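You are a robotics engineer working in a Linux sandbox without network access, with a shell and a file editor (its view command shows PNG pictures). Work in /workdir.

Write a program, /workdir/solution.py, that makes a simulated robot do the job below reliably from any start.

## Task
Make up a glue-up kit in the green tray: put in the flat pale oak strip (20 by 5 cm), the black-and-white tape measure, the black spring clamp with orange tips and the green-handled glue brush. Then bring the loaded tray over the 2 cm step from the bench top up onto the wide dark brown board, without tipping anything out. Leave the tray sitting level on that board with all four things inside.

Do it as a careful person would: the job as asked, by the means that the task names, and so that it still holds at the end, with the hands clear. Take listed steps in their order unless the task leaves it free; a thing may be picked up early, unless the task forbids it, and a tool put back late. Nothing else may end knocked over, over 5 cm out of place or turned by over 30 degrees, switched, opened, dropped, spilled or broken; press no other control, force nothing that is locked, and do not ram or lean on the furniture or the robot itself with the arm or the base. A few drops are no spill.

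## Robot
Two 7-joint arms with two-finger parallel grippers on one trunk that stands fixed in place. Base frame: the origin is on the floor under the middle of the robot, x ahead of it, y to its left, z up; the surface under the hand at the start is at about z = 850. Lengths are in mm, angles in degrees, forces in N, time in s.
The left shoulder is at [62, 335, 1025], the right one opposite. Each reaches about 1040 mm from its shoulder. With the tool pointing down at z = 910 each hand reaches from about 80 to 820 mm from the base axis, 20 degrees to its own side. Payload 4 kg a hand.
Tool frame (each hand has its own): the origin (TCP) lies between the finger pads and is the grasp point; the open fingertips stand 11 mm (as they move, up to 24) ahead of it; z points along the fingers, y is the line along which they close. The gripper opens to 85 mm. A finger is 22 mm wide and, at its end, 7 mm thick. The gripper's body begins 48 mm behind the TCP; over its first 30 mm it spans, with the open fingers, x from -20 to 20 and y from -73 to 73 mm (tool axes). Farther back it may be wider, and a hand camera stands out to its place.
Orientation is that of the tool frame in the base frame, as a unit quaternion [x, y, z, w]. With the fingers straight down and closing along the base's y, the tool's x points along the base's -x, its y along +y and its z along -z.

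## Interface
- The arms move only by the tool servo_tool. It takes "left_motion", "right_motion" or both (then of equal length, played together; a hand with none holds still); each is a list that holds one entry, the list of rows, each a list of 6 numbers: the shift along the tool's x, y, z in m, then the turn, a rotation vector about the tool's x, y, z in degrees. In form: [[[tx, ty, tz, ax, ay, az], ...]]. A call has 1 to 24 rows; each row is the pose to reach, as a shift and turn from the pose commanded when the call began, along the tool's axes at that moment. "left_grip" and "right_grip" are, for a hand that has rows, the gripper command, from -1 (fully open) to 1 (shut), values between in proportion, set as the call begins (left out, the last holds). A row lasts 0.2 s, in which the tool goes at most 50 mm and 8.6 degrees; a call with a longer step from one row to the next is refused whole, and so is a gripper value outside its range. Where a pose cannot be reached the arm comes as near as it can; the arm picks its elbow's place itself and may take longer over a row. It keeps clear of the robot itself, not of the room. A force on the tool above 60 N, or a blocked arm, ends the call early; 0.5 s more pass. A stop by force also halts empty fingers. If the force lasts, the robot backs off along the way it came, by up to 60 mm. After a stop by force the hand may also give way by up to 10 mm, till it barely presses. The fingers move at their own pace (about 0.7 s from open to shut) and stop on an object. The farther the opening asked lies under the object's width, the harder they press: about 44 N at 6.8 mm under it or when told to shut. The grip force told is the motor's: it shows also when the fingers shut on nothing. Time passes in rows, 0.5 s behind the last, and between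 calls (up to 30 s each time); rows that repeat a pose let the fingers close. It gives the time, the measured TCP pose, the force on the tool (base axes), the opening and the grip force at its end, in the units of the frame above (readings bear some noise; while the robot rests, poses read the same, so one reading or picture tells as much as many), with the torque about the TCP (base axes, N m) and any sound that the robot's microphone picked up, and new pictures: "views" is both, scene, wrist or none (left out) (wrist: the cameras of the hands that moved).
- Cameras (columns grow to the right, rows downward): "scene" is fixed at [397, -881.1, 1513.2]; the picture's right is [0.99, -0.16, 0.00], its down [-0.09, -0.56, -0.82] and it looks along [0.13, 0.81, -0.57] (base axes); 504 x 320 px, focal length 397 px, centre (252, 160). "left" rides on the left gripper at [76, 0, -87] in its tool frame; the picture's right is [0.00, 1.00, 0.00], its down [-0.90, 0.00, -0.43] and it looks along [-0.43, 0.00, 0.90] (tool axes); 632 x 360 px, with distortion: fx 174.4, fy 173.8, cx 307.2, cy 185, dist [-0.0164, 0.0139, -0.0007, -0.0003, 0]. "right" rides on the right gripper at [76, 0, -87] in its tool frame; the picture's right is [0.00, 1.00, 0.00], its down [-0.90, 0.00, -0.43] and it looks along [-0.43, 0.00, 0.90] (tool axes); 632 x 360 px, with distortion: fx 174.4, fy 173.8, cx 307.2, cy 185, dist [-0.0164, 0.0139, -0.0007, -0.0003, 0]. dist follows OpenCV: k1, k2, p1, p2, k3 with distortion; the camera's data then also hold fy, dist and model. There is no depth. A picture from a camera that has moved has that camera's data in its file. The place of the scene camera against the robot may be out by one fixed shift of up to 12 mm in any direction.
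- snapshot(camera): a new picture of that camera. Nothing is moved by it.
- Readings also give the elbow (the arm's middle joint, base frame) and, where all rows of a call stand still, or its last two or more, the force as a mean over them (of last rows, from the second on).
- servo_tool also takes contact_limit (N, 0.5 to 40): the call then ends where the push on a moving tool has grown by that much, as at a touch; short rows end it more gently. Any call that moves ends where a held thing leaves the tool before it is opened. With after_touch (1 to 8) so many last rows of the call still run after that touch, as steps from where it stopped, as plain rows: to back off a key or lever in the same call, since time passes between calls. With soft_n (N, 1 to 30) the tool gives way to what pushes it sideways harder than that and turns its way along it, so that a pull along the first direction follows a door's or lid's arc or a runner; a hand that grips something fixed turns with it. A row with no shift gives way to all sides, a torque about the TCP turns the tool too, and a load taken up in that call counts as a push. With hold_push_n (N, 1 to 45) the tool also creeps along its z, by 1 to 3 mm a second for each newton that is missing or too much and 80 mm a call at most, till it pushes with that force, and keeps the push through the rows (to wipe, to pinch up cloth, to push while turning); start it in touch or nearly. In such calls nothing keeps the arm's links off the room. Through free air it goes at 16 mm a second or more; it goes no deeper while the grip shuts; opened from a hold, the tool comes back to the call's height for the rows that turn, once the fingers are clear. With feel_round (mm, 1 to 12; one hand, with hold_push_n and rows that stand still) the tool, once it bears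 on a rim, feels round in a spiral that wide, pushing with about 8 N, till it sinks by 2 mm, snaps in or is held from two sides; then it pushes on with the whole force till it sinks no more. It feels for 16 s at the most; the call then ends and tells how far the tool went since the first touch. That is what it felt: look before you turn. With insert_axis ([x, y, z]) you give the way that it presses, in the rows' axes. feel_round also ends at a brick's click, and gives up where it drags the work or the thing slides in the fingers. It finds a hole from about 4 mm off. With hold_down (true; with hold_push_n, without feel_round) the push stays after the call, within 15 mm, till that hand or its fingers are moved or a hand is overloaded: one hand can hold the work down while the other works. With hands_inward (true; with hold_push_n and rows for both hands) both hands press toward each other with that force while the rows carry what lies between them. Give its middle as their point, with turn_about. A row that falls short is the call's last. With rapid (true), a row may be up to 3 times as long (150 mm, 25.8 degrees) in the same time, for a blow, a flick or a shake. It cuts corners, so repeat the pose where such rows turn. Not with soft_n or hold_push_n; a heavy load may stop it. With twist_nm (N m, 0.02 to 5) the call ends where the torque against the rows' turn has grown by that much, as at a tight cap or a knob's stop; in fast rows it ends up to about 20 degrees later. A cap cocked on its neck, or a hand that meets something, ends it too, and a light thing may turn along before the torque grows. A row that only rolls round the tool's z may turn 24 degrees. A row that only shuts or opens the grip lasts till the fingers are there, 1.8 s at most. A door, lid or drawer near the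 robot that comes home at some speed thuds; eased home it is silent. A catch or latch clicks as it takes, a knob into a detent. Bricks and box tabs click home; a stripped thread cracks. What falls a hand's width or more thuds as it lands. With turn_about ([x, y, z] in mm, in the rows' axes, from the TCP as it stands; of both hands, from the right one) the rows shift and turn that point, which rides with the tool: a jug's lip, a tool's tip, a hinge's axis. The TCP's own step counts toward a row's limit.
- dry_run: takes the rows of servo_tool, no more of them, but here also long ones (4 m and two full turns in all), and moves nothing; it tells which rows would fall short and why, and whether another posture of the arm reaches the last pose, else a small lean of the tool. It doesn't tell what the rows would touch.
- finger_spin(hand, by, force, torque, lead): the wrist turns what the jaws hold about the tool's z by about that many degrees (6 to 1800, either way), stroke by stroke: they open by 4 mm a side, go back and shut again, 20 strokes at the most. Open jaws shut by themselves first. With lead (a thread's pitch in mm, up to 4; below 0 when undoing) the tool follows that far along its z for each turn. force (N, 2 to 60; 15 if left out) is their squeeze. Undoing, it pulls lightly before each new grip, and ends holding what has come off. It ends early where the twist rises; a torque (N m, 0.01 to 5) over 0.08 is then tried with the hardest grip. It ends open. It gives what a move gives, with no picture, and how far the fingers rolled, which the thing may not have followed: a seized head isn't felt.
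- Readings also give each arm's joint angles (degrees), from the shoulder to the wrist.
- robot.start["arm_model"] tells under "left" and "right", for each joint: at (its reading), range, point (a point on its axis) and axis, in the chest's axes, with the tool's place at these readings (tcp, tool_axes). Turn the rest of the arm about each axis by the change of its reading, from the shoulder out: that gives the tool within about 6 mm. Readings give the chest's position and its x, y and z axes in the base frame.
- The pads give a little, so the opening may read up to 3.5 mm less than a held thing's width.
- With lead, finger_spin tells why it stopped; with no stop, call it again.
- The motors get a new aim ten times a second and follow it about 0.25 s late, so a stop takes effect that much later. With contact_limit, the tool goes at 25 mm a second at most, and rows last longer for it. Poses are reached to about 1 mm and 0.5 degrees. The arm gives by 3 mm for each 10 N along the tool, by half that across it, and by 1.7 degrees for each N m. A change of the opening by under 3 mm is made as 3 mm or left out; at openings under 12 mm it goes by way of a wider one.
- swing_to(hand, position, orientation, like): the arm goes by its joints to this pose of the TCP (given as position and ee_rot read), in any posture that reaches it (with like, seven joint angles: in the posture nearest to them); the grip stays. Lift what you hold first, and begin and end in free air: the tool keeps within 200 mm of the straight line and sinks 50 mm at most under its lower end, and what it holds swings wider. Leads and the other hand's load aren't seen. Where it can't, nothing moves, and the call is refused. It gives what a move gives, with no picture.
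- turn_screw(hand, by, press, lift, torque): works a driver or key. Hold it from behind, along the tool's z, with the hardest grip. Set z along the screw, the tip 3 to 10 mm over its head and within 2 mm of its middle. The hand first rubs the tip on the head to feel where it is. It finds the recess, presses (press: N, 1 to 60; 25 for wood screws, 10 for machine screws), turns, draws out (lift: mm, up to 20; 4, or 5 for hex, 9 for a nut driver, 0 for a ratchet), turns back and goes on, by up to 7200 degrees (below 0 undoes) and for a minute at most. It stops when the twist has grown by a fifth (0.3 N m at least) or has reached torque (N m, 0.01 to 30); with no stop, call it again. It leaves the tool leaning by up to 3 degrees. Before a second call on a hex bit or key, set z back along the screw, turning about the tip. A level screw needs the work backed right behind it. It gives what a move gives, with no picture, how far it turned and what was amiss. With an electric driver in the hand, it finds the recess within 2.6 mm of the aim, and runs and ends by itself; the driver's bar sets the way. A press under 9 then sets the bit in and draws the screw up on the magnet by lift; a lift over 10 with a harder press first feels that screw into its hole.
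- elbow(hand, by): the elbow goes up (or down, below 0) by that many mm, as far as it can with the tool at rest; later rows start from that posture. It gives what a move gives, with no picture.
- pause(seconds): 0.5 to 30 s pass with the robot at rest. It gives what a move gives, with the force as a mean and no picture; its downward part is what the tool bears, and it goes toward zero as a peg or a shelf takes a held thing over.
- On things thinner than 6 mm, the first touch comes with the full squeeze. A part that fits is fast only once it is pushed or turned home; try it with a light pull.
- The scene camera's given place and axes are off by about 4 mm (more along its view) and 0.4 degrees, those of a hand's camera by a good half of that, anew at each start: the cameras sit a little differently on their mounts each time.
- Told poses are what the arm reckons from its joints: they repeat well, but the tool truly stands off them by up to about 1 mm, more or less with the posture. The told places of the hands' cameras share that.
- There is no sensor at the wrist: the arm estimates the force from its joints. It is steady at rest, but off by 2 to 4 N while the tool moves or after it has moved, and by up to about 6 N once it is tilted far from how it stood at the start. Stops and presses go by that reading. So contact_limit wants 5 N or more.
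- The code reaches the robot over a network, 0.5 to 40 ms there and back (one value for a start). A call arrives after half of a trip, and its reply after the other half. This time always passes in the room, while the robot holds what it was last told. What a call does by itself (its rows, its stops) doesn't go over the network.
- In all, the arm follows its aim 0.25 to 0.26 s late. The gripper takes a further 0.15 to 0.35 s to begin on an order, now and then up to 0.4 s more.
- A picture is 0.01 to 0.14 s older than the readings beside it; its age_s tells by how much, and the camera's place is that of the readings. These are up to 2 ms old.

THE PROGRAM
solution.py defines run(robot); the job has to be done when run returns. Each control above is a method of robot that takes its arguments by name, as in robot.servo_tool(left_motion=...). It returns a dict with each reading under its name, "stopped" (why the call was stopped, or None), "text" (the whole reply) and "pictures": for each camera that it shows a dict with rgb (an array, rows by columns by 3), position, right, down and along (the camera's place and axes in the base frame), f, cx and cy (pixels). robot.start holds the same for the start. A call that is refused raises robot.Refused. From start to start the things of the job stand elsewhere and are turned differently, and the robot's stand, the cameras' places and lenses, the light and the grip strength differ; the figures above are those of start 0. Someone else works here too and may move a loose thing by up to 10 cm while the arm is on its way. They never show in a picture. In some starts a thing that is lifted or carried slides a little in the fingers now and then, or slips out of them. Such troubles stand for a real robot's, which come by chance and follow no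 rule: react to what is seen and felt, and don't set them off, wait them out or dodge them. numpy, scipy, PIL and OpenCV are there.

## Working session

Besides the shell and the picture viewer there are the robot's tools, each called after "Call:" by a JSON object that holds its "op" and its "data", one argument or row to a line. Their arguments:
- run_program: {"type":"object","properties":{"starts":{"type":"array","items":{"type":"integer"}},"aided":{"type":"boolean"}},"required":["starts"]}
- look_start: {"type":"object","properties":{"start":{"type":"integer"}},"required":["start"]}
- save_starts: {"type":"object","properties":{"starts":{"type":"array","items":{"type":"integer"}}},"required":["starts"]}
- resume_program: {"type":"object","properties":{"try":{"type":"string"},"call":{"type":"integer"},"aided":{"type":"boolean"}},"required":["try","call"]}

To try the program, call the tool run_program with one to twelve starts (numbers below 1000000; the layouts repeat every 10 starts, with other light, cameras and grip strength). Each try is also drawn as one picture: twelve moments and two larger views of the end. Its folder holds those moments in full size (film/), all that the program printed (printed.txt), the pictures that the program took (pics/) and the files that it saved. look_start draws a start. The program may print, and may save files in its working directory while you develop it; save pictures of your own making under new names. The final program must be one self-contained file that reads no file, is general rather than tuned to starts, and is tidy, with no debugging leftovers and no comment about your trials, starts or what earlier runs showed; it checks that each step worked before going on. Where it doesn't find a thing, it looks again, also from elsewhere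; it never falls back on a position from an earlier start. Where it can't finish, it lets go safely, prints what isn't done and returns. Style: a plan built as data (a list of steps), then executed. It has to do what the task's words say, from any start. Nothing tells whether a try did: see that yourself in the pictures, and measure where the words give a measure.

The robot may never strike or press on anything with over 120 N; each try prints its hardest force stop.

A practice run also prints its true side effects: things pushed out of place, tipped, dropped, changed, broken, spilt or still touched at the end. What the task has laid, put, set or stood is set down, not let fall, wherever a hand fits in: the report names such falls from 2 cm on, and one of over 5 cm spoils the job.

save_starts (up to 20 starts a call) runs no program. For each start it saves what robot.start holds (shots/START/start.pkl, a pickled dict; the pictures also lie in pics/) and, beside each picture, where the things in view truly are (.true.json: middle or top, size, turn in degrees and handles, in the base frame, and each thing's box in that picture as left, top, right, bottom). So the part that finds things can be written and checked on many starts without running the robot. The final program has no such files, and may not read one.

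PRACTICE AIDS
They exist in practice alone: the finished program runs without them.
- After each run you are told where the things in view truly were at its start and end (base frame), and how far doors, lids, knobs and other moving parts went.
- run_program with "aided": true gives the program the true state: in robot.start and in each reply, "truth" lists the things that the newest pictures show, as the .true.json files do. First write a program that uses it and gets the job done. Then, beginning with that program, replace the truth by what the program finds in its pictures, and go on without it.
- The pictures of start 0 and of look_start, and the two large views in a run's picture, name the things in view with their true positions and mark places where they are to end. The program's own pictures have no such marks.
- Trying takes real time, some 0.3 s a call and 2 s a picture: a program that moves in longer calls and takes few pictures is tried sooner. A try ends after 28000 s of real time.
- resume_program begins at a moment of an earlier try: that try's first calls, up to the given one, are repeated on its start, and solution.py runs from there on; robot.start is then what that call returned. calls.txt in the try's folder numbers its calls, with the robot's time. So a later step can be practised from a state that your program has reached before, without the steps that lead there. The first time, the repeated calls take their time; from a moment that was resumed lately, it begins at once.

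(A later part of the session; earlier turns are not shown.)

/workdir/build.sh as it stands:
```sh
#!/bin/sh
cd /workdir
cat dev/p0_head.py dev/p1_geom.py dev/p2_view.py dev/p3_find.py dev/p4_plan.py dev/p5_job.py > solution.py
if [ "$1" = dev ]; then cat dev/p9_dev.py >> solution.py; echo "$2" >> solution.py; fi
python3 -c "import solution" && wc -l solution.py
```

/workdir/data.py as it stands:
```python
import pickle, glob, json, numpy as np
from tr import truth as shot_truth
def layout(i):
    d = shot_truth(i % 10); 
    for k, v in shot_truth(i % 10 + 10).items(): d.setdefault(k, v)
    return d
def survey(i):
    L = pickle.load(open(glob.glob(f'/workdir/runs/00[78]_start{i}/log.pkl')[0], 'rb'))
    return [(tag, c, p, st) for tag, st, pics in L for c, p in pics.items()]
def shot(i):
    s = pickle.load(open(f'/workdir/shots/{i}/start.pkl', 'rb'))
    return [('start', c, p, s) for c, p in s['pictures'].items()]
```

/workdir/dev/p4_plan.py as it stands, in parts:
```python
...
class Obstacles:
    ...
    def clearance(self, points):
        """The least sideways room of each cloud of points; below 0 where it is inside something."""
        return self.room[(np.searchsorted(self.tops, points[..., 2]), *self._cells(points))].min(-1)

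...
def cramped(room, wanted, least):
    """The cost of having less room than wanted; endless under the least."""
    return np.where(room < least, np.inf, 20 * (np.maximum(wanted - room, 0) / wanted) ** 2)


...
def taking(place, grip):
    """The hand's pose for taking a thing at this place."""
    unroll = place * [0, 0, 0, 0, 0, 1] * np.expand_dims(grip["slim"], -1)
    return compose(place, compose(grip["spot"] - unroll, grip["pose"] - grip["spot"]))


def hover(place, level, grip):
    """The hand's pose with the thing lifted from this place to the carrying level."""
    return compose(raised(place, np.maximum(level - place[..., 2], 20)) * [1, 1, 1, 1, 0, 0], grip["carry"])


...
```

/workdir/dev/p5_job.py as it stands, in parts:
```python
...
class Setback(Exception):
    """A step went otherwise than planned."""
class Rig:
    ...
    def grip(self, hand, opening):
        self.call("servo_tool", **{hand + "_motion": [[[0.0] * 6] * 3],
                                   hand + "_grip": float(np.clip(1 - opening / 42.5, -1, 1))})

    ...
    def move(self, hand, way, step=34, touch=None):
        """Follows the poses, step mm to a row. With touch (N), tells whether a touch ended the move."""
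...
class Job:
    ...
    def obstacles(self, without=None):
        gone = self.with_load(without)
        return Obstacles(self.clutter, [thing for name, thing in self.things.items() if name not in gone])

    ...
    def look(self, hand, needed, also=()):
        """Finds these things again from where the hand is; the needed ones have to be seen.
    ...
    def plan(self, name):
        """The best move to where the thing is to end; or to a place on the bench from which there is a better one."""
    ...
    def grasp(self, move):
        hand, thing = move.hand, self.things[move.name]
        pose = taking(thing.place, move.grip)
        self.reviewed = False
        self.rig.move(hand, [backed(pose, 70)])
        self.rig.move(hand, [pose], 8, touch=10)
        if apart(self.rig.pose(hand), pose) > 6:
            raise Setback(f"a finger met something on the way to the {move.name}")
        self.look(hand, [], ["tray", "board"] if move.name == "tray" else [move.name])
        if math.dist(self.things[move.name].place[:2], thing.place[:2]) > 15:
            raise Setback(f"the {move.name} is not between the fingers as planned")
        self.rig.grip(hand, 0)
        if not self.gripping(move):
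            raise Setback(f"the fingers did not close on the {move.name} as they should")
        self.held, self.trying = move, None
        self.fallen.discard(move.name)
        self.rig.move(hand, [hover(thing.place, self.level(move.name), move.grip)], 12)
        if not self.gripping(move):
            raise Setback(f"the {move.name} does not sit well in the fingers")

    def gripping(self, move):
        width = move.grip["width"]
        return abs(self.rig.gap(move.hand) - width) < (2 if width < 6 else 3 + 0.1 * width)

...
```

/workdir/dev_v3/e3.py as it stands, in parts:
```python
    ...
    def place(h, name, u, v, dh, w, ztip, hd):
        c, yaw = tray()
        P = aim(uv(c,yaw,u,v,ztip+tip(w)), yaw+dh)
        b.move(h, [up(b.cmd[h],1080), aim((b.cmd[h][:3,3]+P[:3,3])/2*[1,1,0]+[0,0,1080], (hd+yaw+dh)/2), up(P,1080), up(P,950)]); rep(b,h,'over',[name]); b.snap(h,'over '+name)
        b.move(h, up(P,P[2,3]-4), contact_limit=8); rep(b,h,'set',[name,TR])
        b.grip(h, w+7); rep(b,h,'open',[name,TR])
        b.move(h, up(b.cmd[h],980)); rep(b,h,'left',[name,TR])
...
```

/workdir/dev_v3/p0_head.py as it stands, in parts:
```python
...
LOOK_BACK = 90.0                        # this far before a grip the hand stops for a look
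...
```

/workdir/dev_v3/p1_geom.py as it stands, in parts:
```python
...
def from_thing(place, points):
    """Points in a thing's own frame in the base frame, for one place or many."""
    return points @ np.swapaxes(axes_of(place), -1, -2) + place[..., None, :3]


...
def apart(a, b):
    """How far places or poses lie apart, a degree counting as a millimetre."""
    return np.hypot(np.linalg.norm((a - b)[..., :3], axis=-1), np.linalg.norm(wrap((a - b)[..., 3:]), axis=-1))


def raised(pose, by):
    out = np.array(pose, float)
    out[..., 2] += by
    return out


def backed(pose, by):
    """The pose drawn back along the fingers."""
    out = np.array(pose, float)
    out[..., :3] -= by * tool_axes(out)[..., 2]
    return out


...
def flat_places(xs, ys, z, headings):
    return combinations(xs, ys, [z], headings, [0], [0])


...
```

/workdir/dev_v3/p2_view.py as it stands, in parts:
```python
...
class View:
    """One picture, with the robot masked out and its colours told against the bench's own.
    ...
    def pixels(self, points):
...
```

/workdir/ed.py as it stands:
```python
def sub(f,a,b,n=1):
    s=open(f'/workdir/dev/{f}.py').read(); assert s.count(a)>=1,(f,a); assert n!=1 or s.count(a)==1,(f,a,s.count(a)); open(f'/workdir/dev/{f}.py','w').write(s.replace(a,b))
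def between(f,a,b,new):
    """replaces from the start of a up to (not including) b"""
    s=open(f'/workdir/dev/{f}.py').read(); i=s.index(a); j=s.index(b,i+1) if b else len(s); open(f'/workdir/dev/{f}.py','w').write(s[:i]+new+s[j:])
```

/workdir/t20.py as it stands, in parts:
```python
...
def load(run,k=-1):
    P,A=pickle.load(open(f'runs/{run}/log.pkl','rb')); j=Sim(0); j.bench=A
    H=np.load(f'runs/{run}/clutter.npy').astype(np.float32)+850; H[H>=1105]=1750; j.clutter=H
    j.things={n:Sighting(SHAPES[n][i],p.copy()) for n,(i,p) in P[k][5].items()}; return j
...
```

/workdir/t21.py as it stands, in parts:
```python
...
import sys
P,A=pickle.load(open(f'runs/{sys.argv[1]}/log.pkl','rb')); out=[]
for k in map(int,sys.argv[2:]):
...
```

Call:
{"op": "run_program", "data": {
  "starts": [247,250,251,252,253,254,255,256,257,258,259,267],
  "aided": true
}}

```text
start 247: the program ran to its end; ended at 275 s after 146 calls; force stops 0; side effects: none; picture: runs/040_start247/film.png
truly, at the start (base frame, mm): oak offcut middle [630.0, 316.0, 859.0], turned 102.0 degrees; green order tray middle [450.0, -274.0, 875.0], turned 97.0 degrees; glue brush middle [417.0, 321.0, 856.0], turned 148.0 degrees; spring clamp middle [379.0, 107.0, 862.0], turned 33.0 degrees; tape measure middle [654.0, -110.0, 883.0], turned -7.0 degrees; short walnut board middle [888.0, -234.0, 861.0], turned 112.0 degrees; pencil middle [510.0, 73.0, 928.0], turned 120.0 degrees; pencil middle [496.0, 50.0, 928.0], turned 180.0 degrees; pencil middle [538.0, 73.0, 928.0], turned 60.0 degrees; pencil middle [510.0, 27.0, 928.0], turned -120.0 degrees; pencil middle [552.0, 50.0, 928.0], turned 0.0 degrees; pencil middle [538.0, 27.0, 928.0], turned -60.0 degrees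; pencil cup middle [524.0, 50.0, 893.0], turned 0.0 degrees; g clamp middle [700.0, 111.0, 863.0], turned 25.0 degrees
truly, at the end (base frame, mm): oak offcut middle [934.0, -204.0, 885.0], turned -60.0 degrees; green order tray middle [890.0, -231.0, 897.0], turned -60.0 degrees; glue brush middle [930.0, -210.0, 900.0], turned -60.0 degrees; spring clamp middle [861.0, -271.0, 888.0], turned 120.0 degrees; tape measure middle [834.0, -176.0, 909.0], turned -150.0 degrees; short walnut board middle [888.0, -234.0, 861.0], turned 112.0 degrees
Done: the tray stands on the board with all four things in it.

start 250: the program ran to its end; ended at 282 s after 144 calls; force stops 0; side effects: none; picture: runs/040_start250/film.png
truly, at the start (base frame, mm): oak offcut middle [599.0, 201.0, 859.0], turned 5.0 degrees; green order tray middle [390.0, -154.0, 875.0], turned -1.0 degrees; glue brush middle [444.0, 323.0, 856.0], turned -166.0 degrees; spring clamp middle [299.0, 115.0, 862.0], turned -103.0 degrees; tape measure middle [735.0, -44.0, 883.0], turned 168.0 degrees; short walnut board middle [850.0, -275.0, 861.0], turned -160.0 degrees; pencil middle [430.0, 16.0, 928.0], turned -120.0 degrees; pencil middle [458.0, 16.0, 928.0], turned -60.0 degrees; pencil middle [416.0, 39.0, 928.0], turned 180.0 degrees; pencil middle [472.0, 39.0, 928.0], turned 0.0 degrees; pencil middle [430.0, 62.0, 928.0], turned 120.0 degrees; pencil middle [458.0, 62.0, 928.0], turned 60.0 degrees; pencil cup middle [444.0, 39.0, 893.0], turned 0.0 degrees; g clamp middle [620.0, 100.0, 863.0], turned 25.0 degrees
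truly, at the end (base frame, mm): oak offcut middle [878.0, -326.0, 885.0], turned -152.0 degrees; green order tray middle [852.0, -281.0, 897.0], turned -152.0 degrees; glue brush middle [871.0, -322.0, 900.0], turned 29.0 degrees; spring clamp middle [853.0, -227.0, 888.0], turned 32.0 degrees; tape measure middle [771.0, -296.0, 909.0], turned -62.0 degrees; short walnut board middle [850.0, -275.0, 861.0], turned -160.0 degrees
Done: the tray stands on the board with all four things in it.

start 251: the program ran to its end; ended at 331 s after 168 calls; force stops 0; side effects: none; picture: runs/040_start251/film.png
truly, at the start (base frame, mm): oak offcut middle [630.0, 277.0, 859.0], turned 5.0 degrees; green order tray middle [577.0, -211.0, 875.0], turned 95.0 degrees; glue brush middle [428.0, 377.0, 856.0], turned -62.0 degrees; spring clamp middle [309.0, 39.0, 862.0], turned -171.0 degrees; tape measure middle [711.0, -17.0, 883.0], turned 33.0 degrees; short walnut board middle [862.0, -70.0, 861.0], turned -85.0 degrees; pencil middle [460.0, 138.0, 928.0], turned 120.0 degrees; pencil middle [446.0, 115.0, 928.0], turned 180.0 degrees; pencil middle [488.0, 138.0, 928.0], turned 60.0 degrees; pencil middle [460.0, 92.0, 928.0], turned -120.0 degrees; pencil middle [502.0, 115.0, 928.0], turned 0.0 degrees; pencil middle [488.0, 92.0, 928.0], turned -60.0 degrees; pencil cup middle [474.0, 115.0, 893.0], turned 0.0 degrees; g clamp middle [650.0, 176.0, 863.0], turned 25.0 degrees
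truly, at the end (base frame, mm): oak offcut middle [919.0, -54.0, 885.0], turned 103.0 degrees; green order tray middle [869.0, -64.0, 897.0], turned 103.0 degrees; glue brush middle [912.0, -52.0, 900.0], turned -77.0 degrees; spring clamp middle [819.0, -48.0, 888.0], turned 103.0 degrees; tape measure middle [862.0, -143.0, 909.0], turned 13.0 degrees; short walnut board middle [862.0, -70.0, 861.0], turned -85.0 degrees
Setback while trying to put the oak strip in the tray: stopped in row 16 (left hand): the held thing left the tool; the commanded pose is now the measured one
Done: the tray stands on the board with all four things in it.

start 252: the program ran to its end; ended at 267 s after 142 calls; force stops 0; side effects: none; picture: runs/040_start252/film.png
truly, at the start (base frame, mm): oak offcut middle [630.0, 96.0, 859.0], turned 5.0 degrees; green order tray middle [616.0, -343.0, 875.0], turned 149.0 degrees; glue brush middle [406.0, 217.0, 856.0], turned 132.0 degrees; spring clamp middle [360.0, -12.0, 862.0], turned -100.0 degrees; tape measure middle [682.0, -138.0, 883.0], turned -158.0 degrees; short walnut board middle [950.0, -155.0, 861.0], turned 89.0 degrees; pencil middle [460.0, -89.0, 928.0], turned -120.0 degrees; pencil middle [488.0, -89.0, 928.0], turned -60.0 degrees; pencil middle [446.0, -66.0, 928.0], turned 180.0 degrees; pencil middle [460.0, -43.0, 928.0], turned 120.0 degrees; pencil middle [502.0, -66.0, 928.0], turned 0.0 degrees; pencil middle [488.0, -43.0, 928.0], turned 60.0 degrees; pencil cup middle [474.0, -66.0, 893.0], turned 0.0 degrees; g clamp middle [650.0, -5.0, 863.0], turned 25.0 degrees
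truly, at the end (base frame, mm): oak offcut middle [989.0, -178.0, 885.0], turned 66.0 degrees; green order tray middle [942.0, -156.0, 897.0], turned -114.0 degrees; glue brush middle [983.0, -175.0, 900.0], turned 66.0 degrees; spring clamp middle [887.0, -166.0, 888.0], turned 66.0 degrees; tape measure middle [950.0, -76.0, 909.0], turned 156.0 degrees; short walnut board middle [950.0, -155.0, 861.0], turned 89.0 degrees
Done: the tray stands on the board with all four things in it.

start 253: the program ran to its end; ended at 291 s after 145 calls; force stops 0; side effects: none; picture: runs/040_start253/film.png
truly, at the start (base frame, mm): oak offcut middle [541.0, 443.0, 859.0], turned 102.0 degrees; green order tray middle [527.0, -178.0, 875.0], turned -73.0 degrees; glue brush middle [417.0, 400.0, 856.0], turned 66.0 degrees; spring clamp middle [337.0, 86.0, 862.0], turned 138.0 degrees; tape measure middle [758.0, 30.0, 883.0], turned 88.0 degrees; short walnut board middle [921.0, -41.0, 861.0], turned -101.0 degrees; pencil middle [460.0, 130.0, 928.0], turned 120.0 degrees; pencil middle [446.0, 107.0, 928.0], turned 180.0 degrees; pencil middle [488.0, 130.0, 928.0], turned 60.0 degrees; pencil middle [460.0, 84.0, 928.0], turned -120.0 degrees; pencil middle [488.0, 84.0, 928.0], turned -60.0 degrees; pencil middle [502.0, 107.0, 928.0], turned 0.0 degrees; pencil cup middle [474.0, 107.0, 893.0], turned 0.0 degrees; g clamp middle [650.0, 168.0, 863.0], turned 25.0 degrees
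truly, at the end (base frame, mm): oak offcut middle [970.0, -65.0, 885.0], turned -115.0 degrees; green order tray middle [924.0, -44.0, 897.0], turned 64.0 degrees; glue brush middle [963.0, -63.0, 900.0], turned 64.0 degrees; spring clamp middle [930.0, -24.0, 888.0], turned -121.0 degrees; tape measure middle [871.0, -103.0, 909.0], turned -26.0 degrees; short walnut board middle [921.0, -41.0, 861.0], turned -101.0 degrees
Done: the tray stands on the board with all four things in it.

start 254: the program ran to its end; ended at 337 s after 169 calls; force stops 0; side effects: pencil was pushed out of place; picture: runs/040_start254/film.png
truly, at the start (base frame, mm): oak offcut middle [572.0, 360.0, 859.0], turned -105.0 degrees; green order tray middle [361.0, -323.0, 875.0], turned 103.0 degrees; glue brush middle [345.0, 199.0, 856.0], turned -179.0 degrees; spring clamp middle [318.0, -47.0, 862.0], turned 164.0 degrees; tape measure middle [532.0, -117.0, 883.0], turned 88.0 degrees; short walnut board middle [843.0, -365.0, 861.0], turned -179.0 degrees; pencil middle [463.0, 12.0, 928.0], turned 120.0 degrees; pencil middle [449.0, -11.0, 928.0], turned 180.0 degrees; pencil middle [491.0, 12.0, 928.0], turned 60.0 degrees; pencil middle [463.0, -34.0, 928.0], turned -120.0 degrees; pencil middle [505.0, -11.0, 928.0], turned 0.0 degrees; pencil middle [491.0, -34.0, 928.0], turned -60.0 degrees; pencil cup middle [477.0, -11.0, 893.0], turned 0.0 degrees; g clamp middle [653.0, 50.0, 863.0], turned 25.0 degrees
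truly, at the end (base frame, mm): oak offcut middle [842.0, -307.0, 885.0], turned -179.0 degrees; green order tray middle [843.0, -359.0, 897.0], turned 1.0 degrees; glue brush middle [842.0, -316.0, 900.0], turned -179.0 degrees; spring clamp middle [870.0, -405.0, 888.0], turned -180.0 degrees; tape measure middle [768.0, -383.0, 909.0], turned 91.0 degrees; short walnut board middle [843.0, -365.0, 861.0], turned -179.0 degrees
Setback while trying to put the spring clamp in the tray: the fingers did not close on the clamp as they should
Done: the tray stands on the board with all four things in it.

start 255: the program ran to its end; ended at 387 s after 205 calls; force stops 0; side effects: none; picture: runs/040_start255/film.png
truly, at the start (base frame, mm): oak offcut middle [575.0, 372.0, 859.0], turned 90.0 degrees; green order tray middle [381.0, -197.0, 875.0], turned 106.0 degrees; glue brush middle [374.0, 329.0, 856.0], turned -152.0 degrees; spring clamp middle [312.0, 153.0, 862.0], turned 55.0 degrees; tape measure middle [588.0, -70.0, 883.0], turned -127.0 degrees; short walnut board middle [843.0, -208.0, 861.0], turned -105.0 degrees; pencil middle [510.0, 113.0, 928.0], turned 120.0 degrees; pencil middle [496.0, 90.0, 928.0], turned 180.0 degrees; pencil middle [538.0, 113.0, 928.0], turned 60.0 degrees; pencil middle [510.0, 67.0, 928.0], turned -120.0 degrees; pencil middle [552.0, 90.0, 928.0], turned 0.0 degrees; pencil middle [538.0, 67.0, 928.0], turned -60.0 degrees; pencil cup middle [524.0, 90.0, 893.0], turned 0.0 degrees; g clamp middle [700.0, 150.0, 863.0], turned 25.0 degrees
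truly, at the end (base frame, mm): oak offcut middle [898.0, -233.0, 885.0], turned 75.0 degrees; green order tray middle [849.0, -215.0, 897.0], turned 76.0 degrees; glue brush middle [889.0, -232.0, 902.0], turned -104.0 degrees; spring clamp middle [794.0, -241.0, 888.0], turned 77.0 degrees; tape measure middle [847.0, -135.0, 909.0], turned 165.0 degrees; short walnut board middle [843.0, -208.0, 861.0], turned -105.0 degrees
Setback while trying to put the glue brush in the tray: the brush is not between the fingers as planned
Setback while trying to put the glue brush in the tray: stopped in row 5 (left hand): the held thing left the tool; the commanded pose is now the measured one
Done: the tray stands on the board with all four things in it.

start 256: the program ran to its end; ended at 327 s after 171 calls; force stops 0; side effects: none; picture: runs/040_start256/film.png
truly, at the start (base frame, mm): oak offcut middle [680.0, 272.0, 859.0], turned 5.0 degrees; green order tray middle [435.0, -234.0, 875.0], turned -117.0 degrees; glue brush middle [382.0, 269.0, 856.0], turned 43.0 degrees; spring clamp middle [265.0, 106.0, 864.0], turned -63.0 degrees; tape measure middle [582.0, -3.0, 883.0], turned 4.0 degrees; short walnut board middle [908.0, -163.0, 861.0], turned 11.0 degrees; pencil middle [510.0, 88.0, 928.0], turned -120.0 degrees; pencil middle [538.0, 88.0, 928.0], turned -60.0 degrees; pencil middle [496.0, 111.0, 928.0], turned 180.0 degrees; pencil middle [552.0, 111.0, 928.0], turned 0.0 degrees; pencil middle [510.0, 134.0, 928.0], turned 120.0 degrees; pencil cup middle [524.0, 111.0, 893.0], turned 0.0 degrees; pencil middle [538.0, 134.0, 928.0], turned 60.0 degrees
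truly, at the end (base frame, mm): oak offcut middle [902.0, -114.0, 885.0], turned -170.0 degrees; green order tray middle [909.0, -165.0, 897.0], turned -170.0 degrees; glue brush middle [901.0, -124.0, 900.0], turned 10.0 degrees; spring clamp middle [884.0, -173.0, 888.0], turned 12.0 degrees; tape measure middle [989.0, -174.0, 909.0], turned -80.0 degrees; short walnut board middle [908.0, -163.0, 861.0], turned 11.0 degrees
Setback while trying to put the spring clamp in the tray: stopped in row 6 (right hand): the held thing left the tool; the commanded pose is now the measured one
Done: the tray stands on the board with all four things in it.

start 257: the program ran to its end; ended at 277 s after 145 calls; force stops 0; side effects: none; picture: runs/040_start257/film.png
truly, at the start (base frame, mm): oak offcut middle [630.0, 316.0, 859.0], turned 102.0 degrees; green order tray middle [450.0, -274.0, 875.0], turned 97.0 degrees; glue brush middle [417.0, 321.0, 856.0], turned 148.0 degrees; spring clamp middle [379.0, 107.0, 862.0], turned 33.0 degrees; tape measure middle [654.0, -110.0, 883.0], turned -7.0 degrees; short walnut board middle [888.0, -234.0, 861.0], turned 112.0 degrees; pencil middle [510.0, 73.0, 928.0], turned 120.0 degrees; pencil middle [496.0, 50.0, 928.0], turned 180.0 degrees; pencil middle [538.0, 73.0, 928.0], turned 60.0 degrees; pencil middle [510.0, 27.0, 928.0], turned -120.0 degrees; pencil middle [552.0, 50.0, 928.0], turned 0.0 degrees; pencil middle [538.0, 27.0, 928.0], turned -60.0 degrees; pencil cup middle [524.0, 50.0, 893.0], turned 0.0 degrees; g clamp middle [700.0, 111.0, 863.0], turned 25.0 degrees
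truly, at the end (base frame, mm): oak offcut middle [938.0, -215.0, 885.0], turned -60.0 degrees; green order tray middle [892.0, -238.0, 897.0], turned -60.0 degrees; glue brush middle [929.0, -218.0, 900.0], turned -60.0 degrees; spring clamp middle [869.0, -210.0, 888.0], turned -55.0 degrees; tape measure middle [911.0, -315.0, 909.0], turned -149.0 degrees; short walnut board middle [888.0, -234.0, 861.0], turned 112.0 degrees
Done: the tray stands on the board with all four things in it.

start 258: the program ran to its end; ended at 413 s after 202 calls; force stops 0; side effects: none; picture: runs/040_start258/film.png
truly, at the start (base frame, mm): oak offcut middle [630.0, 192.0, 859.0], turned 5.0 degrees; green order tray middle [372.0, -146.0, 875.0], turned 92.0 degrees; glue brush middle [494.0, 267.0, 856.0], turned 5.0 degrees; spring clamp middle [347.0, 159.0, 862.0], turned 129.0 degrees; tape measure middle [605.0, -66.0, 883.0], turned 56.0 degrees; short walnut board middle [870.0, -109.0, 861.0], turned 88.0 degrees; pencil middle [460.0, 7.0, 928.0], turned -120.0 degrees; pencil middle [446.0, 30.0, 928.0], turned 180.0 degrees; pencil middle [488.0, 7.0, 928.0], turned -60.0 degrees; pencil middle [460.0, 53.0, 928.0], turned 120.0 degrees; pencil middle [502.0, 30.0, 928.0], turned 0.0 degrees; pencil middle [488.0, 53.0, 928.0], turned 60.0 degrees; pencil cup middle [474.0, 30.0, 893.0], turned 0.0 degrees
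truly, at the end (base frame, mm): oak offcut middle [916.0, -133.0, 885.0], turned -115.0 degrees; green order tray middle [870.0, -110.0, 897.0], turned -115.0 degrees; glue brush middle [910.0, -130.0, 900.0], turned 65.0 degrees; spring clamp middle [838.0, -66.0, 888.0], turned 64.0 degrees; tape measure middle [814.0, -170.0, 909.0], turned -25.0 degrees; short walnut board middle [870.0, -109.0, 861.0], turned 88.0 degrees
Setback while trying to put the tape measure in the tray: stopped in row 7 (right hand): the held thing left the tool; the commanded pose is now the measured one
Setback while trying to put the spring clamp in the tray: stopped in row 7 (left hand): the held thing left the tool; the commanded pose is now the measured one
Done: the tray stands on the board with all four things in it.

start 259: the program ran to its end; ended at 273 s after 146 calls; force stops 0; side effects: none; picture: runs/040_start259/film.png
truly, at the start (base frame, mm): oak offcut middle [630.0, 190.0, 859.0], turned 5.0 degrees; green order tray middle [398.0, -217.0, 875.0], turned 27.0 degrees; glue brush middle [330.0, 322.0, 856.0], turned 179.0 degrees; spring clamp middle [265.0, 159.0, 862.0], turned 52.0 degrees; tape measure middle [624.0, -62.0, 883.0], turned 30.0 degrees; short walnut board middle [812.0, -288.0, 861.0], turned -150.0 degrees; pencil middle [460.0, 52.0, 928.0], turned 120.0 degrees; pencil middle [488.0, 52.0, 928.0], turned 60.0 degrees; pencil middle [446.0, 29.0, 928.0], turned 180.0 degrees; pencil middle [502.0, 29.0, 928.0], turned 0.0 degrees; pencil middle [460.0, 6.0, 928.0], turned -120.0 degrees; pencil middle [488.0, 6.0, 928.0], turned -60.0 degrees; pencil cup middle [474.0, 29.0, 893.0], turned 0.0 degrees; g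 clamp middle [650.0, 90.0, 863.0], turned 25.0 degrees
truly, at the end (base frame, mm): oak offcut middle [787.0, -243.0, 885.0], turned 31.0 degrees; green order tray middle [817.0, -285.0, 897.0], turned 31.0 degrees; glue brush middle [795.0, -248.0, 900.0], turned -149.0 degrees; spring clamp middle [816.0, -339.0, 888.0], turned -152.0 degrees; tape measure middle [896.0, -265.0, 909.0], turned -58.0 degrees; short walnut board middle [812.0, -288.0, 861.0], turned -150.0 degrees
Done: the tray stands on the board with all four things in it.

start 267: the program ran to its end; ended at 329 s after 172 calls; force stops 0; side effects: none; picture: runs/040_start267/film.png
truly, at the start (base frame, mm): oak offcut middle [630.0, 316.0, 859.0], turned 102.0 degrees; green order tray middle [450.0, -274.0, 875.0], turned 97.0 degrees; glue brush middle [417.0, 321.0, 856.0], turned 148.0 degrees; spring clamp middle [379.0, 107.0, 862.0], turned 33.0 degrees; tape measure middle [654.0, -110.0, 883.0], turned -7.0 degrees; short walnut board middle [888.0, -234.0, 861.0], turned 112.0 degrees; pencil middle [510.0, 27.0, 928.0], turned -120.0 degrees; pencil middle [496.0, 50.0, 928.0], turned 180.0 degrees; pencil middle [538.0, 27.0, 928.0], turned -60.0 degrees; pencil middle [510.0, 73.0, 928.0], turned 120.0 degrees; pencil middle [552.0, 50.0, 928.0], turned 0.0 degrees; pencil middle [538.0, 73.0, 928.0], turned 60.0 degrees; pencil cup middle [524.0, 50.0, 893.0], turned 0.0 degrees
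truly, at the end (base frame, mm): oak offcut middle [931.0, -212.0, 885.0], turned 120.0 degrees; green order tray middle [886.0, -236.0, 897.0], turned 120.0 degrees; glue brush middle [921.0, -208.0, 900.0], turned 120.0 degrees; spring clamp middle [896.0, -259.0, 888.0], turned -60.0 degrees; tape measure middle [828.0, -181.0, 909.0], turned 31.0 degrees; short walnut board middle [888.0, -234.0, 861.0], turned 112.0 degrees
Setback while trying to put the glue brush in the tray: the brush is not between the fingers as planned
Done: the tray stands on the board with all four things in it.
```

```bash
cd /workdir; grep -m3 "locate cup" runs/040_start254/dev.txt; awk '/^APPROACH clamp/{p=1} p' runs/040_start254/dev.txt | grep -vE "snap|locate (strip|tape|board|brush|tray)" | sed -E 's/ J [^ ]*//' | cut -c1-150 | awk '/^APPROACH brush/{exit} 1' | head -60
```

```text
    locate cup ok 0 at 478,-10,850,0.9 q0.39 s3.0
APPROACH clamp
  #70 t144.7 servo r 397,-391,1100,-167,-0.0,0.0 m30 gap 40.3 F 0.8,0.4,-1.3     
  #71 t149.8 swing r 305,-22,1100,165,0.1,0.2 m29 gap 40.3 F 3.5,-1.0,-0.3     
  #72 t151.7 servo r 305,-22,1100,165,0.1,0.2 m29 gap 79.2 F 3.5,-1.1,-0.2     
  #73 t153.3 servo r 306,-21,965,165,0.0,-0.1 m49 gap 79.2 F 1.3,0.0,0.6     
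    locate clamp ok 0 at 323,-23,850,166 q0.30 s1.8 moved 3 err 2.0,-2.5,1.0,1.8
GRASP clamp right grip 19,0.0,26,0.0,0.0 open 79 goal 375,-291,854,103 
  #76 t154.5 servo r 304,-19,946,166,0.0,-0.1 m45 gap 79.2 F 2.0,0.9,1.3     
  #77 t157.8 servo r 304,-19,876,166,0.0,-0.1 m33 gap 79.2 F 1.3,-0.6,0.9 limit    
    locate clamp MISSED 0 at 323,-23,850,166 q0.30 s1.8 moved 0 err 40,11,0.0,-28
  #80 t159.4 servo r 304,-19,876,166,-0.1,-0.1 m33 gap 32.0 F 1.1,0.8,-0.5  STOP  the held thing left the tool; the commanded pose is now the measured
SETBACK in grasp the fingers did not close on the clamp as they should
RECOVER
  #81 t160.9 servo r 304,-19,876,166,-0.1,-0.1 m33 gap 42.4 F 0.6,0.3,-0.9     
  #82 t163.1 servo r 305,-19,965,166,-0.1,-0.2 m48 gap 42.4 F 2.9,1.1,-3.0     
  #83 t164.5 servo r 304,-19,1100,166,-0.1,-0.2 m29 gap 42.4 F 2.1,2.0,-3.0     
  #84 t166.4 swing r 370,-201,1100,-180,-25,-0.1 m48 gap 42.4 F 0.5,2.5,2.5     
  #86 t169.3 swing r 680,-230,1100,-180,-25,0.0 m50 gap 42.4 F -1.6,0.5,-0.9     
  #88 t173.0 swing r 239,-590,1130,125,0.0,-0.3 m25 gap 42.4 F 0.5,-0.9,-1.0     
  #89 t176.2 swing l 340,280,1100,-180,-25,0.1 m38 gap 59.5 F -0.4,0.4,0.4     
  #91 t178.8 swing l 660,300,1100,-180,-25,0.1 m47 gap 59.5 F -1.4,-0.2,-1.1     
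  #93 t181.7 swing l 300,560,1130,-140,-0.3,-0.0 m25 gap 59.5 F -0.2,1.0,0.8     
    locate clamp ok 0 at 386,-20,850,180 q0.31 s3.0 moved 64 err 0.5,-2.3,1.0,-0.3
APPROACH clamp
  #95 t197.2 swing r 361,-20,1100,-0.3,0.0,-0.2 m27 gap 42.4 F 2.6,-1.6,-1.3     
  #96 t198.9 servo r 361,-20,1100,-0.3,0.0,-0.2 m27 gap 79.2 F 2.7,-1.6,-1.3     
  #97 t200.3 servo r 362,-19,965,-0.2,0.1,0.0 m32 gap 79.2 F 1.9,0.5,-0.2     
  #98 t201.1 servo r 361,-20,966,-0.2,0.1,0.1 m32 gap 79.2 F 0.6,3.3,-2.3     
    locate clamp ok 0 at 389,-21,850,181 q0.43 s1.9 moved 3 err -2.1,-1.5,1.0,0.5
GRASP clamp right grip 25,0.0,26,180,0.0 open 79 goal 377,-294,854,-77 
  #101 t202.3 servo r 365,-22,945,0.2,-0.3,0.3 m30 gap 79.2 F 1.7,1.4,0.5     
  #102 t205.6 servo r 364,-21,876,0.6,0.0,0.0 m31 gap 79.2 F 1.5,-0.2,-1.1 limit    
    locate clamp ok 0 at 390,-21,850,180 q0.37 s1.3 moved 1 err -3.4,-1.5,1.0,0.2
  #105 t207.6 servo r 364,-21,877,0.6,0.2,0.1 m31 gap 57.3 F 1.7,-0.6,1.2     
  #106 t210.1 servo r 364,-21,977,0.7,-0.2,-0.2 m31 gap 57.3 F 0.1,0.9,-3.7    inhand 1.2,0.7,-2.9,-0.7 tilt 1 
CARRY clamp right grip 25,0.0,26,180,0.0 open 79 goal 377,-294,854,-77 
  #107 t216.6 servo r 328,-126,979,-70,-0.0,-0.2 m49 gap 57.3 F 0.2,1.0,-2.0    inhand 1.0,1.2,-2.2,-1.4 tilt 1 
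  #108 t220.5 servo r 357,-216,977,-164,-0.4,-0.1 m48 gap 57.3 F 2.6,1.1,-3.0    inhand 0.9,0.2,-2.9,-0.7 tilt 2 
  #109 t224.5 servo r 383,-319,977,103,-0.1,0.3 m49 gap 57.3 F 0.6,1.0,-3.7    inhand 1.1,0.5,-2.5,-1.2 tilt 2 
SET_DOWN clamp right grip 25,0.0,26,180,0.0 open 79 goal 376,-291,854,-76 
  #112 t225.4 servo r 382,-315,977,104,0.2,-0.0 m48 gap 57.3 F 2.3,0.2,-1.0    inhand 1.1,-0.1,-2.7,-0.8 tilt 1 
  #113 t228.8 servo r 382,-316,909,103,-0.1,-0.1 m34 gap 57.3 F 2.0,1.4,-0.9 limit   inhand 1.3,0.5,-2.9,-1.4 tilt 2 
  #114 t230.9 servo r 383,-316,881,104,-0.0,-0.2 m28 gap 57.3 F 1.7,-3.1,0.6 limit STOP  the force on the tool chang  inhand 1.6,-0.1,-2.1,-0.9 tilt 1
  #115 t232.4 servo r 383,-316,881,104,-0.0,-0.2 m28 gap 65.6 F 1.5,-2.6,-0.2    inhand 0.7,0.1,-2.1,-0.9 tilt 2 
  #116 t234.8 servo r 383,-315,979,104,-0.0,-0.2 m48 gap 65.6 F -0.3,-0.7,-3.1     
  #117 t235.7 servo r 382,-316,1024,104,-0.0,-0.2 m45 gap 65.6 F 2.9,0.1,-3.5     
LOOK_AGAIN right clamp
    locate clamp ok 0 at 377,-290,854,-77 q0.41 s2.0 moved 1 err -1.9,0.5,0.5,0.4
```

View /workdir/runs/040_start254/film.png

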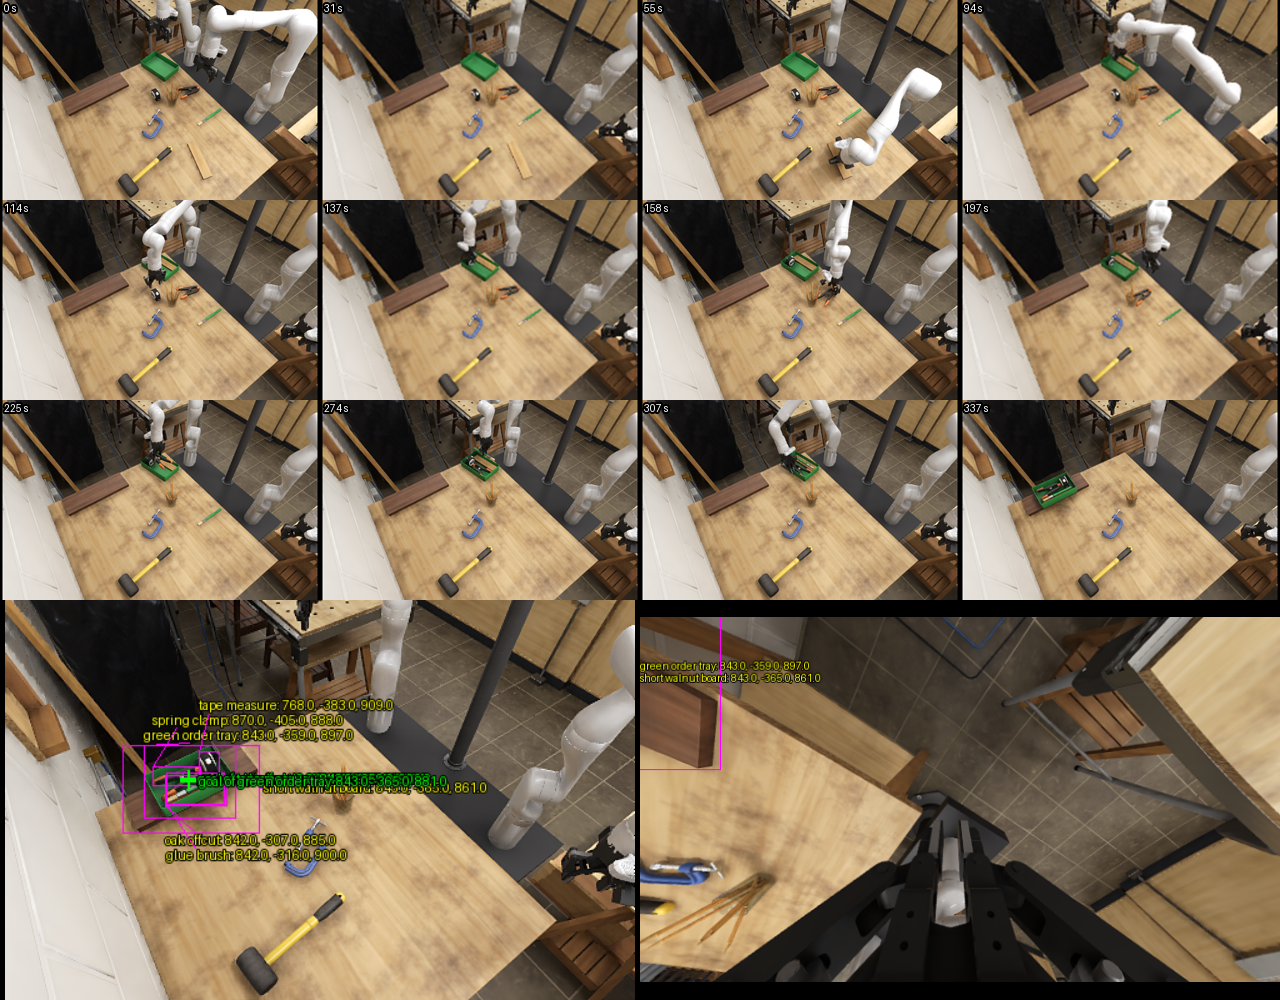

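```bash
cd /workdir && cat > t22.py <<'E'
from vdev import *
import sys
P,A=pickle.load(open(f'runs/{sys.argv[1]}/log.pkl','rb')); out=[]; lo,hi=int(sys.argv[2]),int(sys.argv[3]); at=np.float32(eval(sys.argv[4]))
for n,cam,pic,rd,T,th,held,off in P:
    if not lo<=n<=hi: continue
    v=View(pic,[]); 
    if (at-v.eye)@v.axes[:,2]<20: continue
    c=v.pixels(at[None])[0]; r=max(30,min(120,int(130*pic['f']/np.linalg.norm(at-v.eye))))
    if not(0<c[0]<pic['rgb'].shape[1] and 0<c[1]<pic['rgb'].shape[0]): continue
    im=cv2.getRectSubPix(pic['rgb'],(2*r,2*r),(float(c[0]),float(c[1])))[...,::-1]; im=cv2.resize(im,(250,250),interpolation=cv2.INTER_CUBIC).copy()
    cv2.putText(im,f'{n} {cam}',(3,15),0,.5,(255,255,255),2); out.append(im)
out+= [np.zeros_like(out[0])]*(-len(out)%5)
cv2.imwrite('v/m.png',np.vstack([np.hstack(out[i:i+5]) for i in range(0,len(out),5)]))
E
python3 t22.py 040_start254 68 119 "(450,-15,900)"
```

```text
(no output)
```

View /workdir/v/m.png

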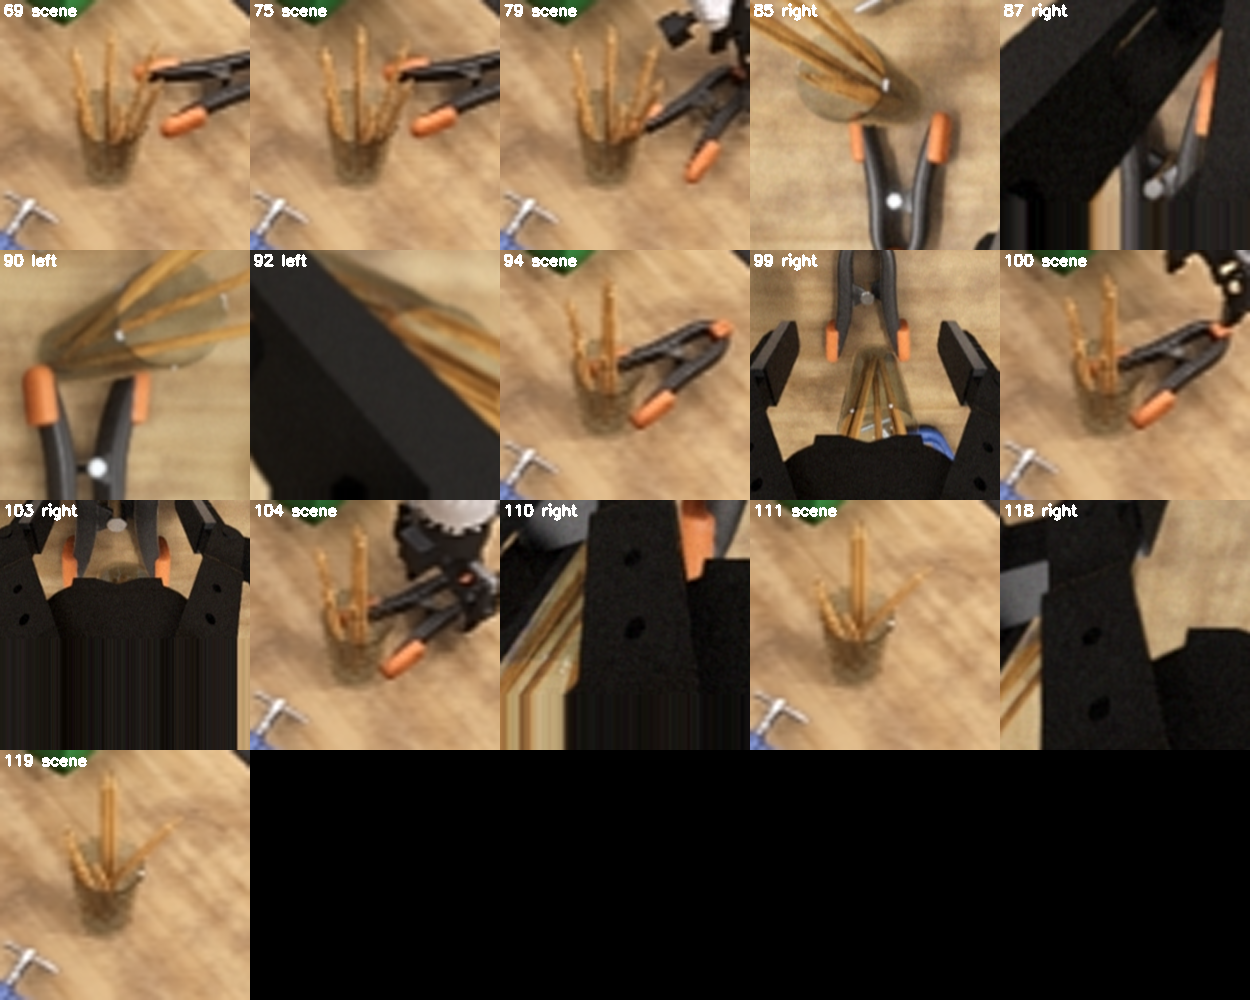

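```bash
cd /workdir && for f in runs/02[3569]*/dev.txt runs/033*/dev.txt runs/040*/dev.txt; do awk '/^GRASP/{g=$2; n=0} g!="" && $1=="locate" && $2==g && n==0 {n=1; q=""; for(i=1;i<=NF;i++) if($i ~ /^q[0-9]/) q=$i; print g, $3, substr(q,1,4); g=""}' $f; done | sort | uniq -c | tr '\n' ';'
python3 - <<'E'
from ed import *
between('p5_job','    def grasp(self, move):','    def gripping(','''    def close_in(self, move, pose):
        self.rig.move(move.hand, [backed(pose, 70)])
        self.rig.move(move.hand, [pose], 8, touch=10)
        if apart(self.rig.pose(move.hand), pose) > 6:
            raise Setback(f"a finger met something on the way to the {move.name}")

    def grasp(self, move):
        """Takes the thing, but only if it is seen between the fingers or, where they hide it, from further back."""
        hand, thing = move.hand, self.things[move.name]
        pose = taking(thing.place, move.grip)
        self.reviewed = False
        self.close_in(move, pose)
        self.look(hand, [], ["tray", "board"] if move.name == "tray" else [move.name])
        hidden = self.things[move.name] is thing
        if hidden:
            self.rig.move(hand, [backed(pose, LOOK_BACK)], 12)
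            self.look(hand, [move.name])
        if apart(self.things[move.name].place, thing.place) > 16:
            raise Setback(f"the {move.name} is not between the fingers as planned")
        if hidden:
            self.close_in(move, pose)
        self.rig.grip(hand, 0)
        if not self.gripping(move):
            raise Setback(f"the fingers did not close on the {move.name} as they should")
        self.held, self.trying = move, None
        self.fallen.discard(move.name)
        self.lift(move, thing.place)
        if not self.gripping(move):
            raise Setback(f"the {move.name} does not sit well in the fingers")

    def lift(self, move, place):
        """Lifts the held thing straight up, or aslant from under something that overhangs it."""
        level, shifts = self.level(move.name), flat_places(range(-42, 43, 6), range(-42, 43, 6), 0, [0])
        sole = from_thing((place + shifts) * [1, 1, 0, 1, 0, 0], raised(self.things[move.name].shape.sole, level))
        costs = cramped(self.obstacles(move.name).clearance(sole), 10, -np.inf) + 0.2 * np.linalg.norm(shifts, axis=1)
        self.rig.move(move.hand, [hover(place + shifts[costs.argmin()], level, move.grip)], 12)

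''')
E
for f in runs/02[3569]*/dev.txt runs/033*/dev.txt runs/040*/dev.txt; do awk '/^GRASP/{g=$2; n=0} $1=="locate" && g=="" {for(i=1;i<=NF;i++) if($i=="at") last[$2]=$(i+1)} g!="" && $1=="locate" && $2==g && n==0 {n=1; for(i=1;i<=NF;i++) if($i=="at") print g, last[g], $(i+1); g=""}' $f; done | python3 -c "
import sys,numpy as np
for l in sys.stdin:
    n,a,b=l.split(); a,b=[np.pad(np.array(eval(x),float),(0,2))[:6] for x in (a,b)]; d=a-b; d[3:]=(d[3:]+180)%360-180
    if np.linalg.norm(d)>9: print(n,d.round(),round(np.linalg.norm(d)))
"
```

```text
      1 brush MISSED q0.3;      2 brush MISSED q0.5;      2 brush ok q0.3;      3 brush ok q0.4;     31 brush ok q0.5;     17 brush ok q0.6;      1 brush ok q0.7;      1 clamp MISSED q0.2;      1 clamp MISSED q0.3;      6 clamp ok q0.1;     18 clamp ok q0.2;     28 clamp ok q0.3;      6 clamp ok q0.4;      1 strip MISSED q0.4;      1 strip ok q0.3;     24 strip ok q0.5;     25 strip ok q0.6;      3 strip ok q0.7;      2 strip ok q0.8;      3 tape MISSED q0.3;     11 tape MISSED q0.4;      1 tape MISSED q0.5;      3 tape ok q0.2;      6 tape ok q0.3;     13 tape ok q0.4;     13 tape ok q0.5;      1 tape ok q0.6;      2 tray ok q0.3;      1 tray ok q0.4;      5 tray ok q0.5;     23 tray ok q0.6;     18 tray ok q0.7;tape [ 5.  2.  0. 48.  0.  0.] 48
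strip [56. -1.  0. -0.  0.  0.] 56
tape [ 3. -7.  0. 17.  0.  0.] 19
brush [-12.  64.   0.   0.   0.   0.] 65
brush [36. 71.  0. -8.  0.  0.] 80
strip [78.  2.  0.  0.  0.  0.] 78
clamp [60. -2.  0. 24.  0.  0.] 65
brush [-32. -46.   0.  -3.   0.   0.] 56
brush [-144.  -58.    0. -179.    0.    0.] 237
brush [58. 22.  0.  2.  0.  0.] 62
tape [-5.  7.  0. 24.  0.  0.] 25
brush [  57.  -36.    0. -180.    0.    0.] 192
```

```bash
cd /workdir && python3 - <<'E'
from ed import *
sub('p5_job',"if apart(self.things[move.name].place, thing.place) > 16:\n            raise","if math.dist(self.things[move.name].place[:2], thing.place[:2]) > 15:\n            raise")
E
cat > t23.py <<'E'
from t20 import *
P,A=pickle.load(open('runs/040_start254/log.pkl','rb')); k=[i for i,p in enumerate(P) if p[0]==103][0]
j=load('040_start254',k); m=j.plan('clamp'); print(m.hand,m.cost,m.grip['pose'].round(),m.final); j.rig.p[m.hand]=taking(j.things['clamp'].place,m.grip); print(j.rig.p[m.hand].round()); j.lift(m,j.things['clamp'].place); print(j.rig.p[m.hand].round())
E
python3 t23.py; ./build.sh dev; awk 'length>120' dev/p[0-5]*.py
```

```text
right -8.032317381671715 [ 25.   0.  26. 180.   0.   0.] True
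[364. -21. 876.   1.   0.   0.]
[322.  -9. 977.   1.   0.   0.]
1663 solution.py
```

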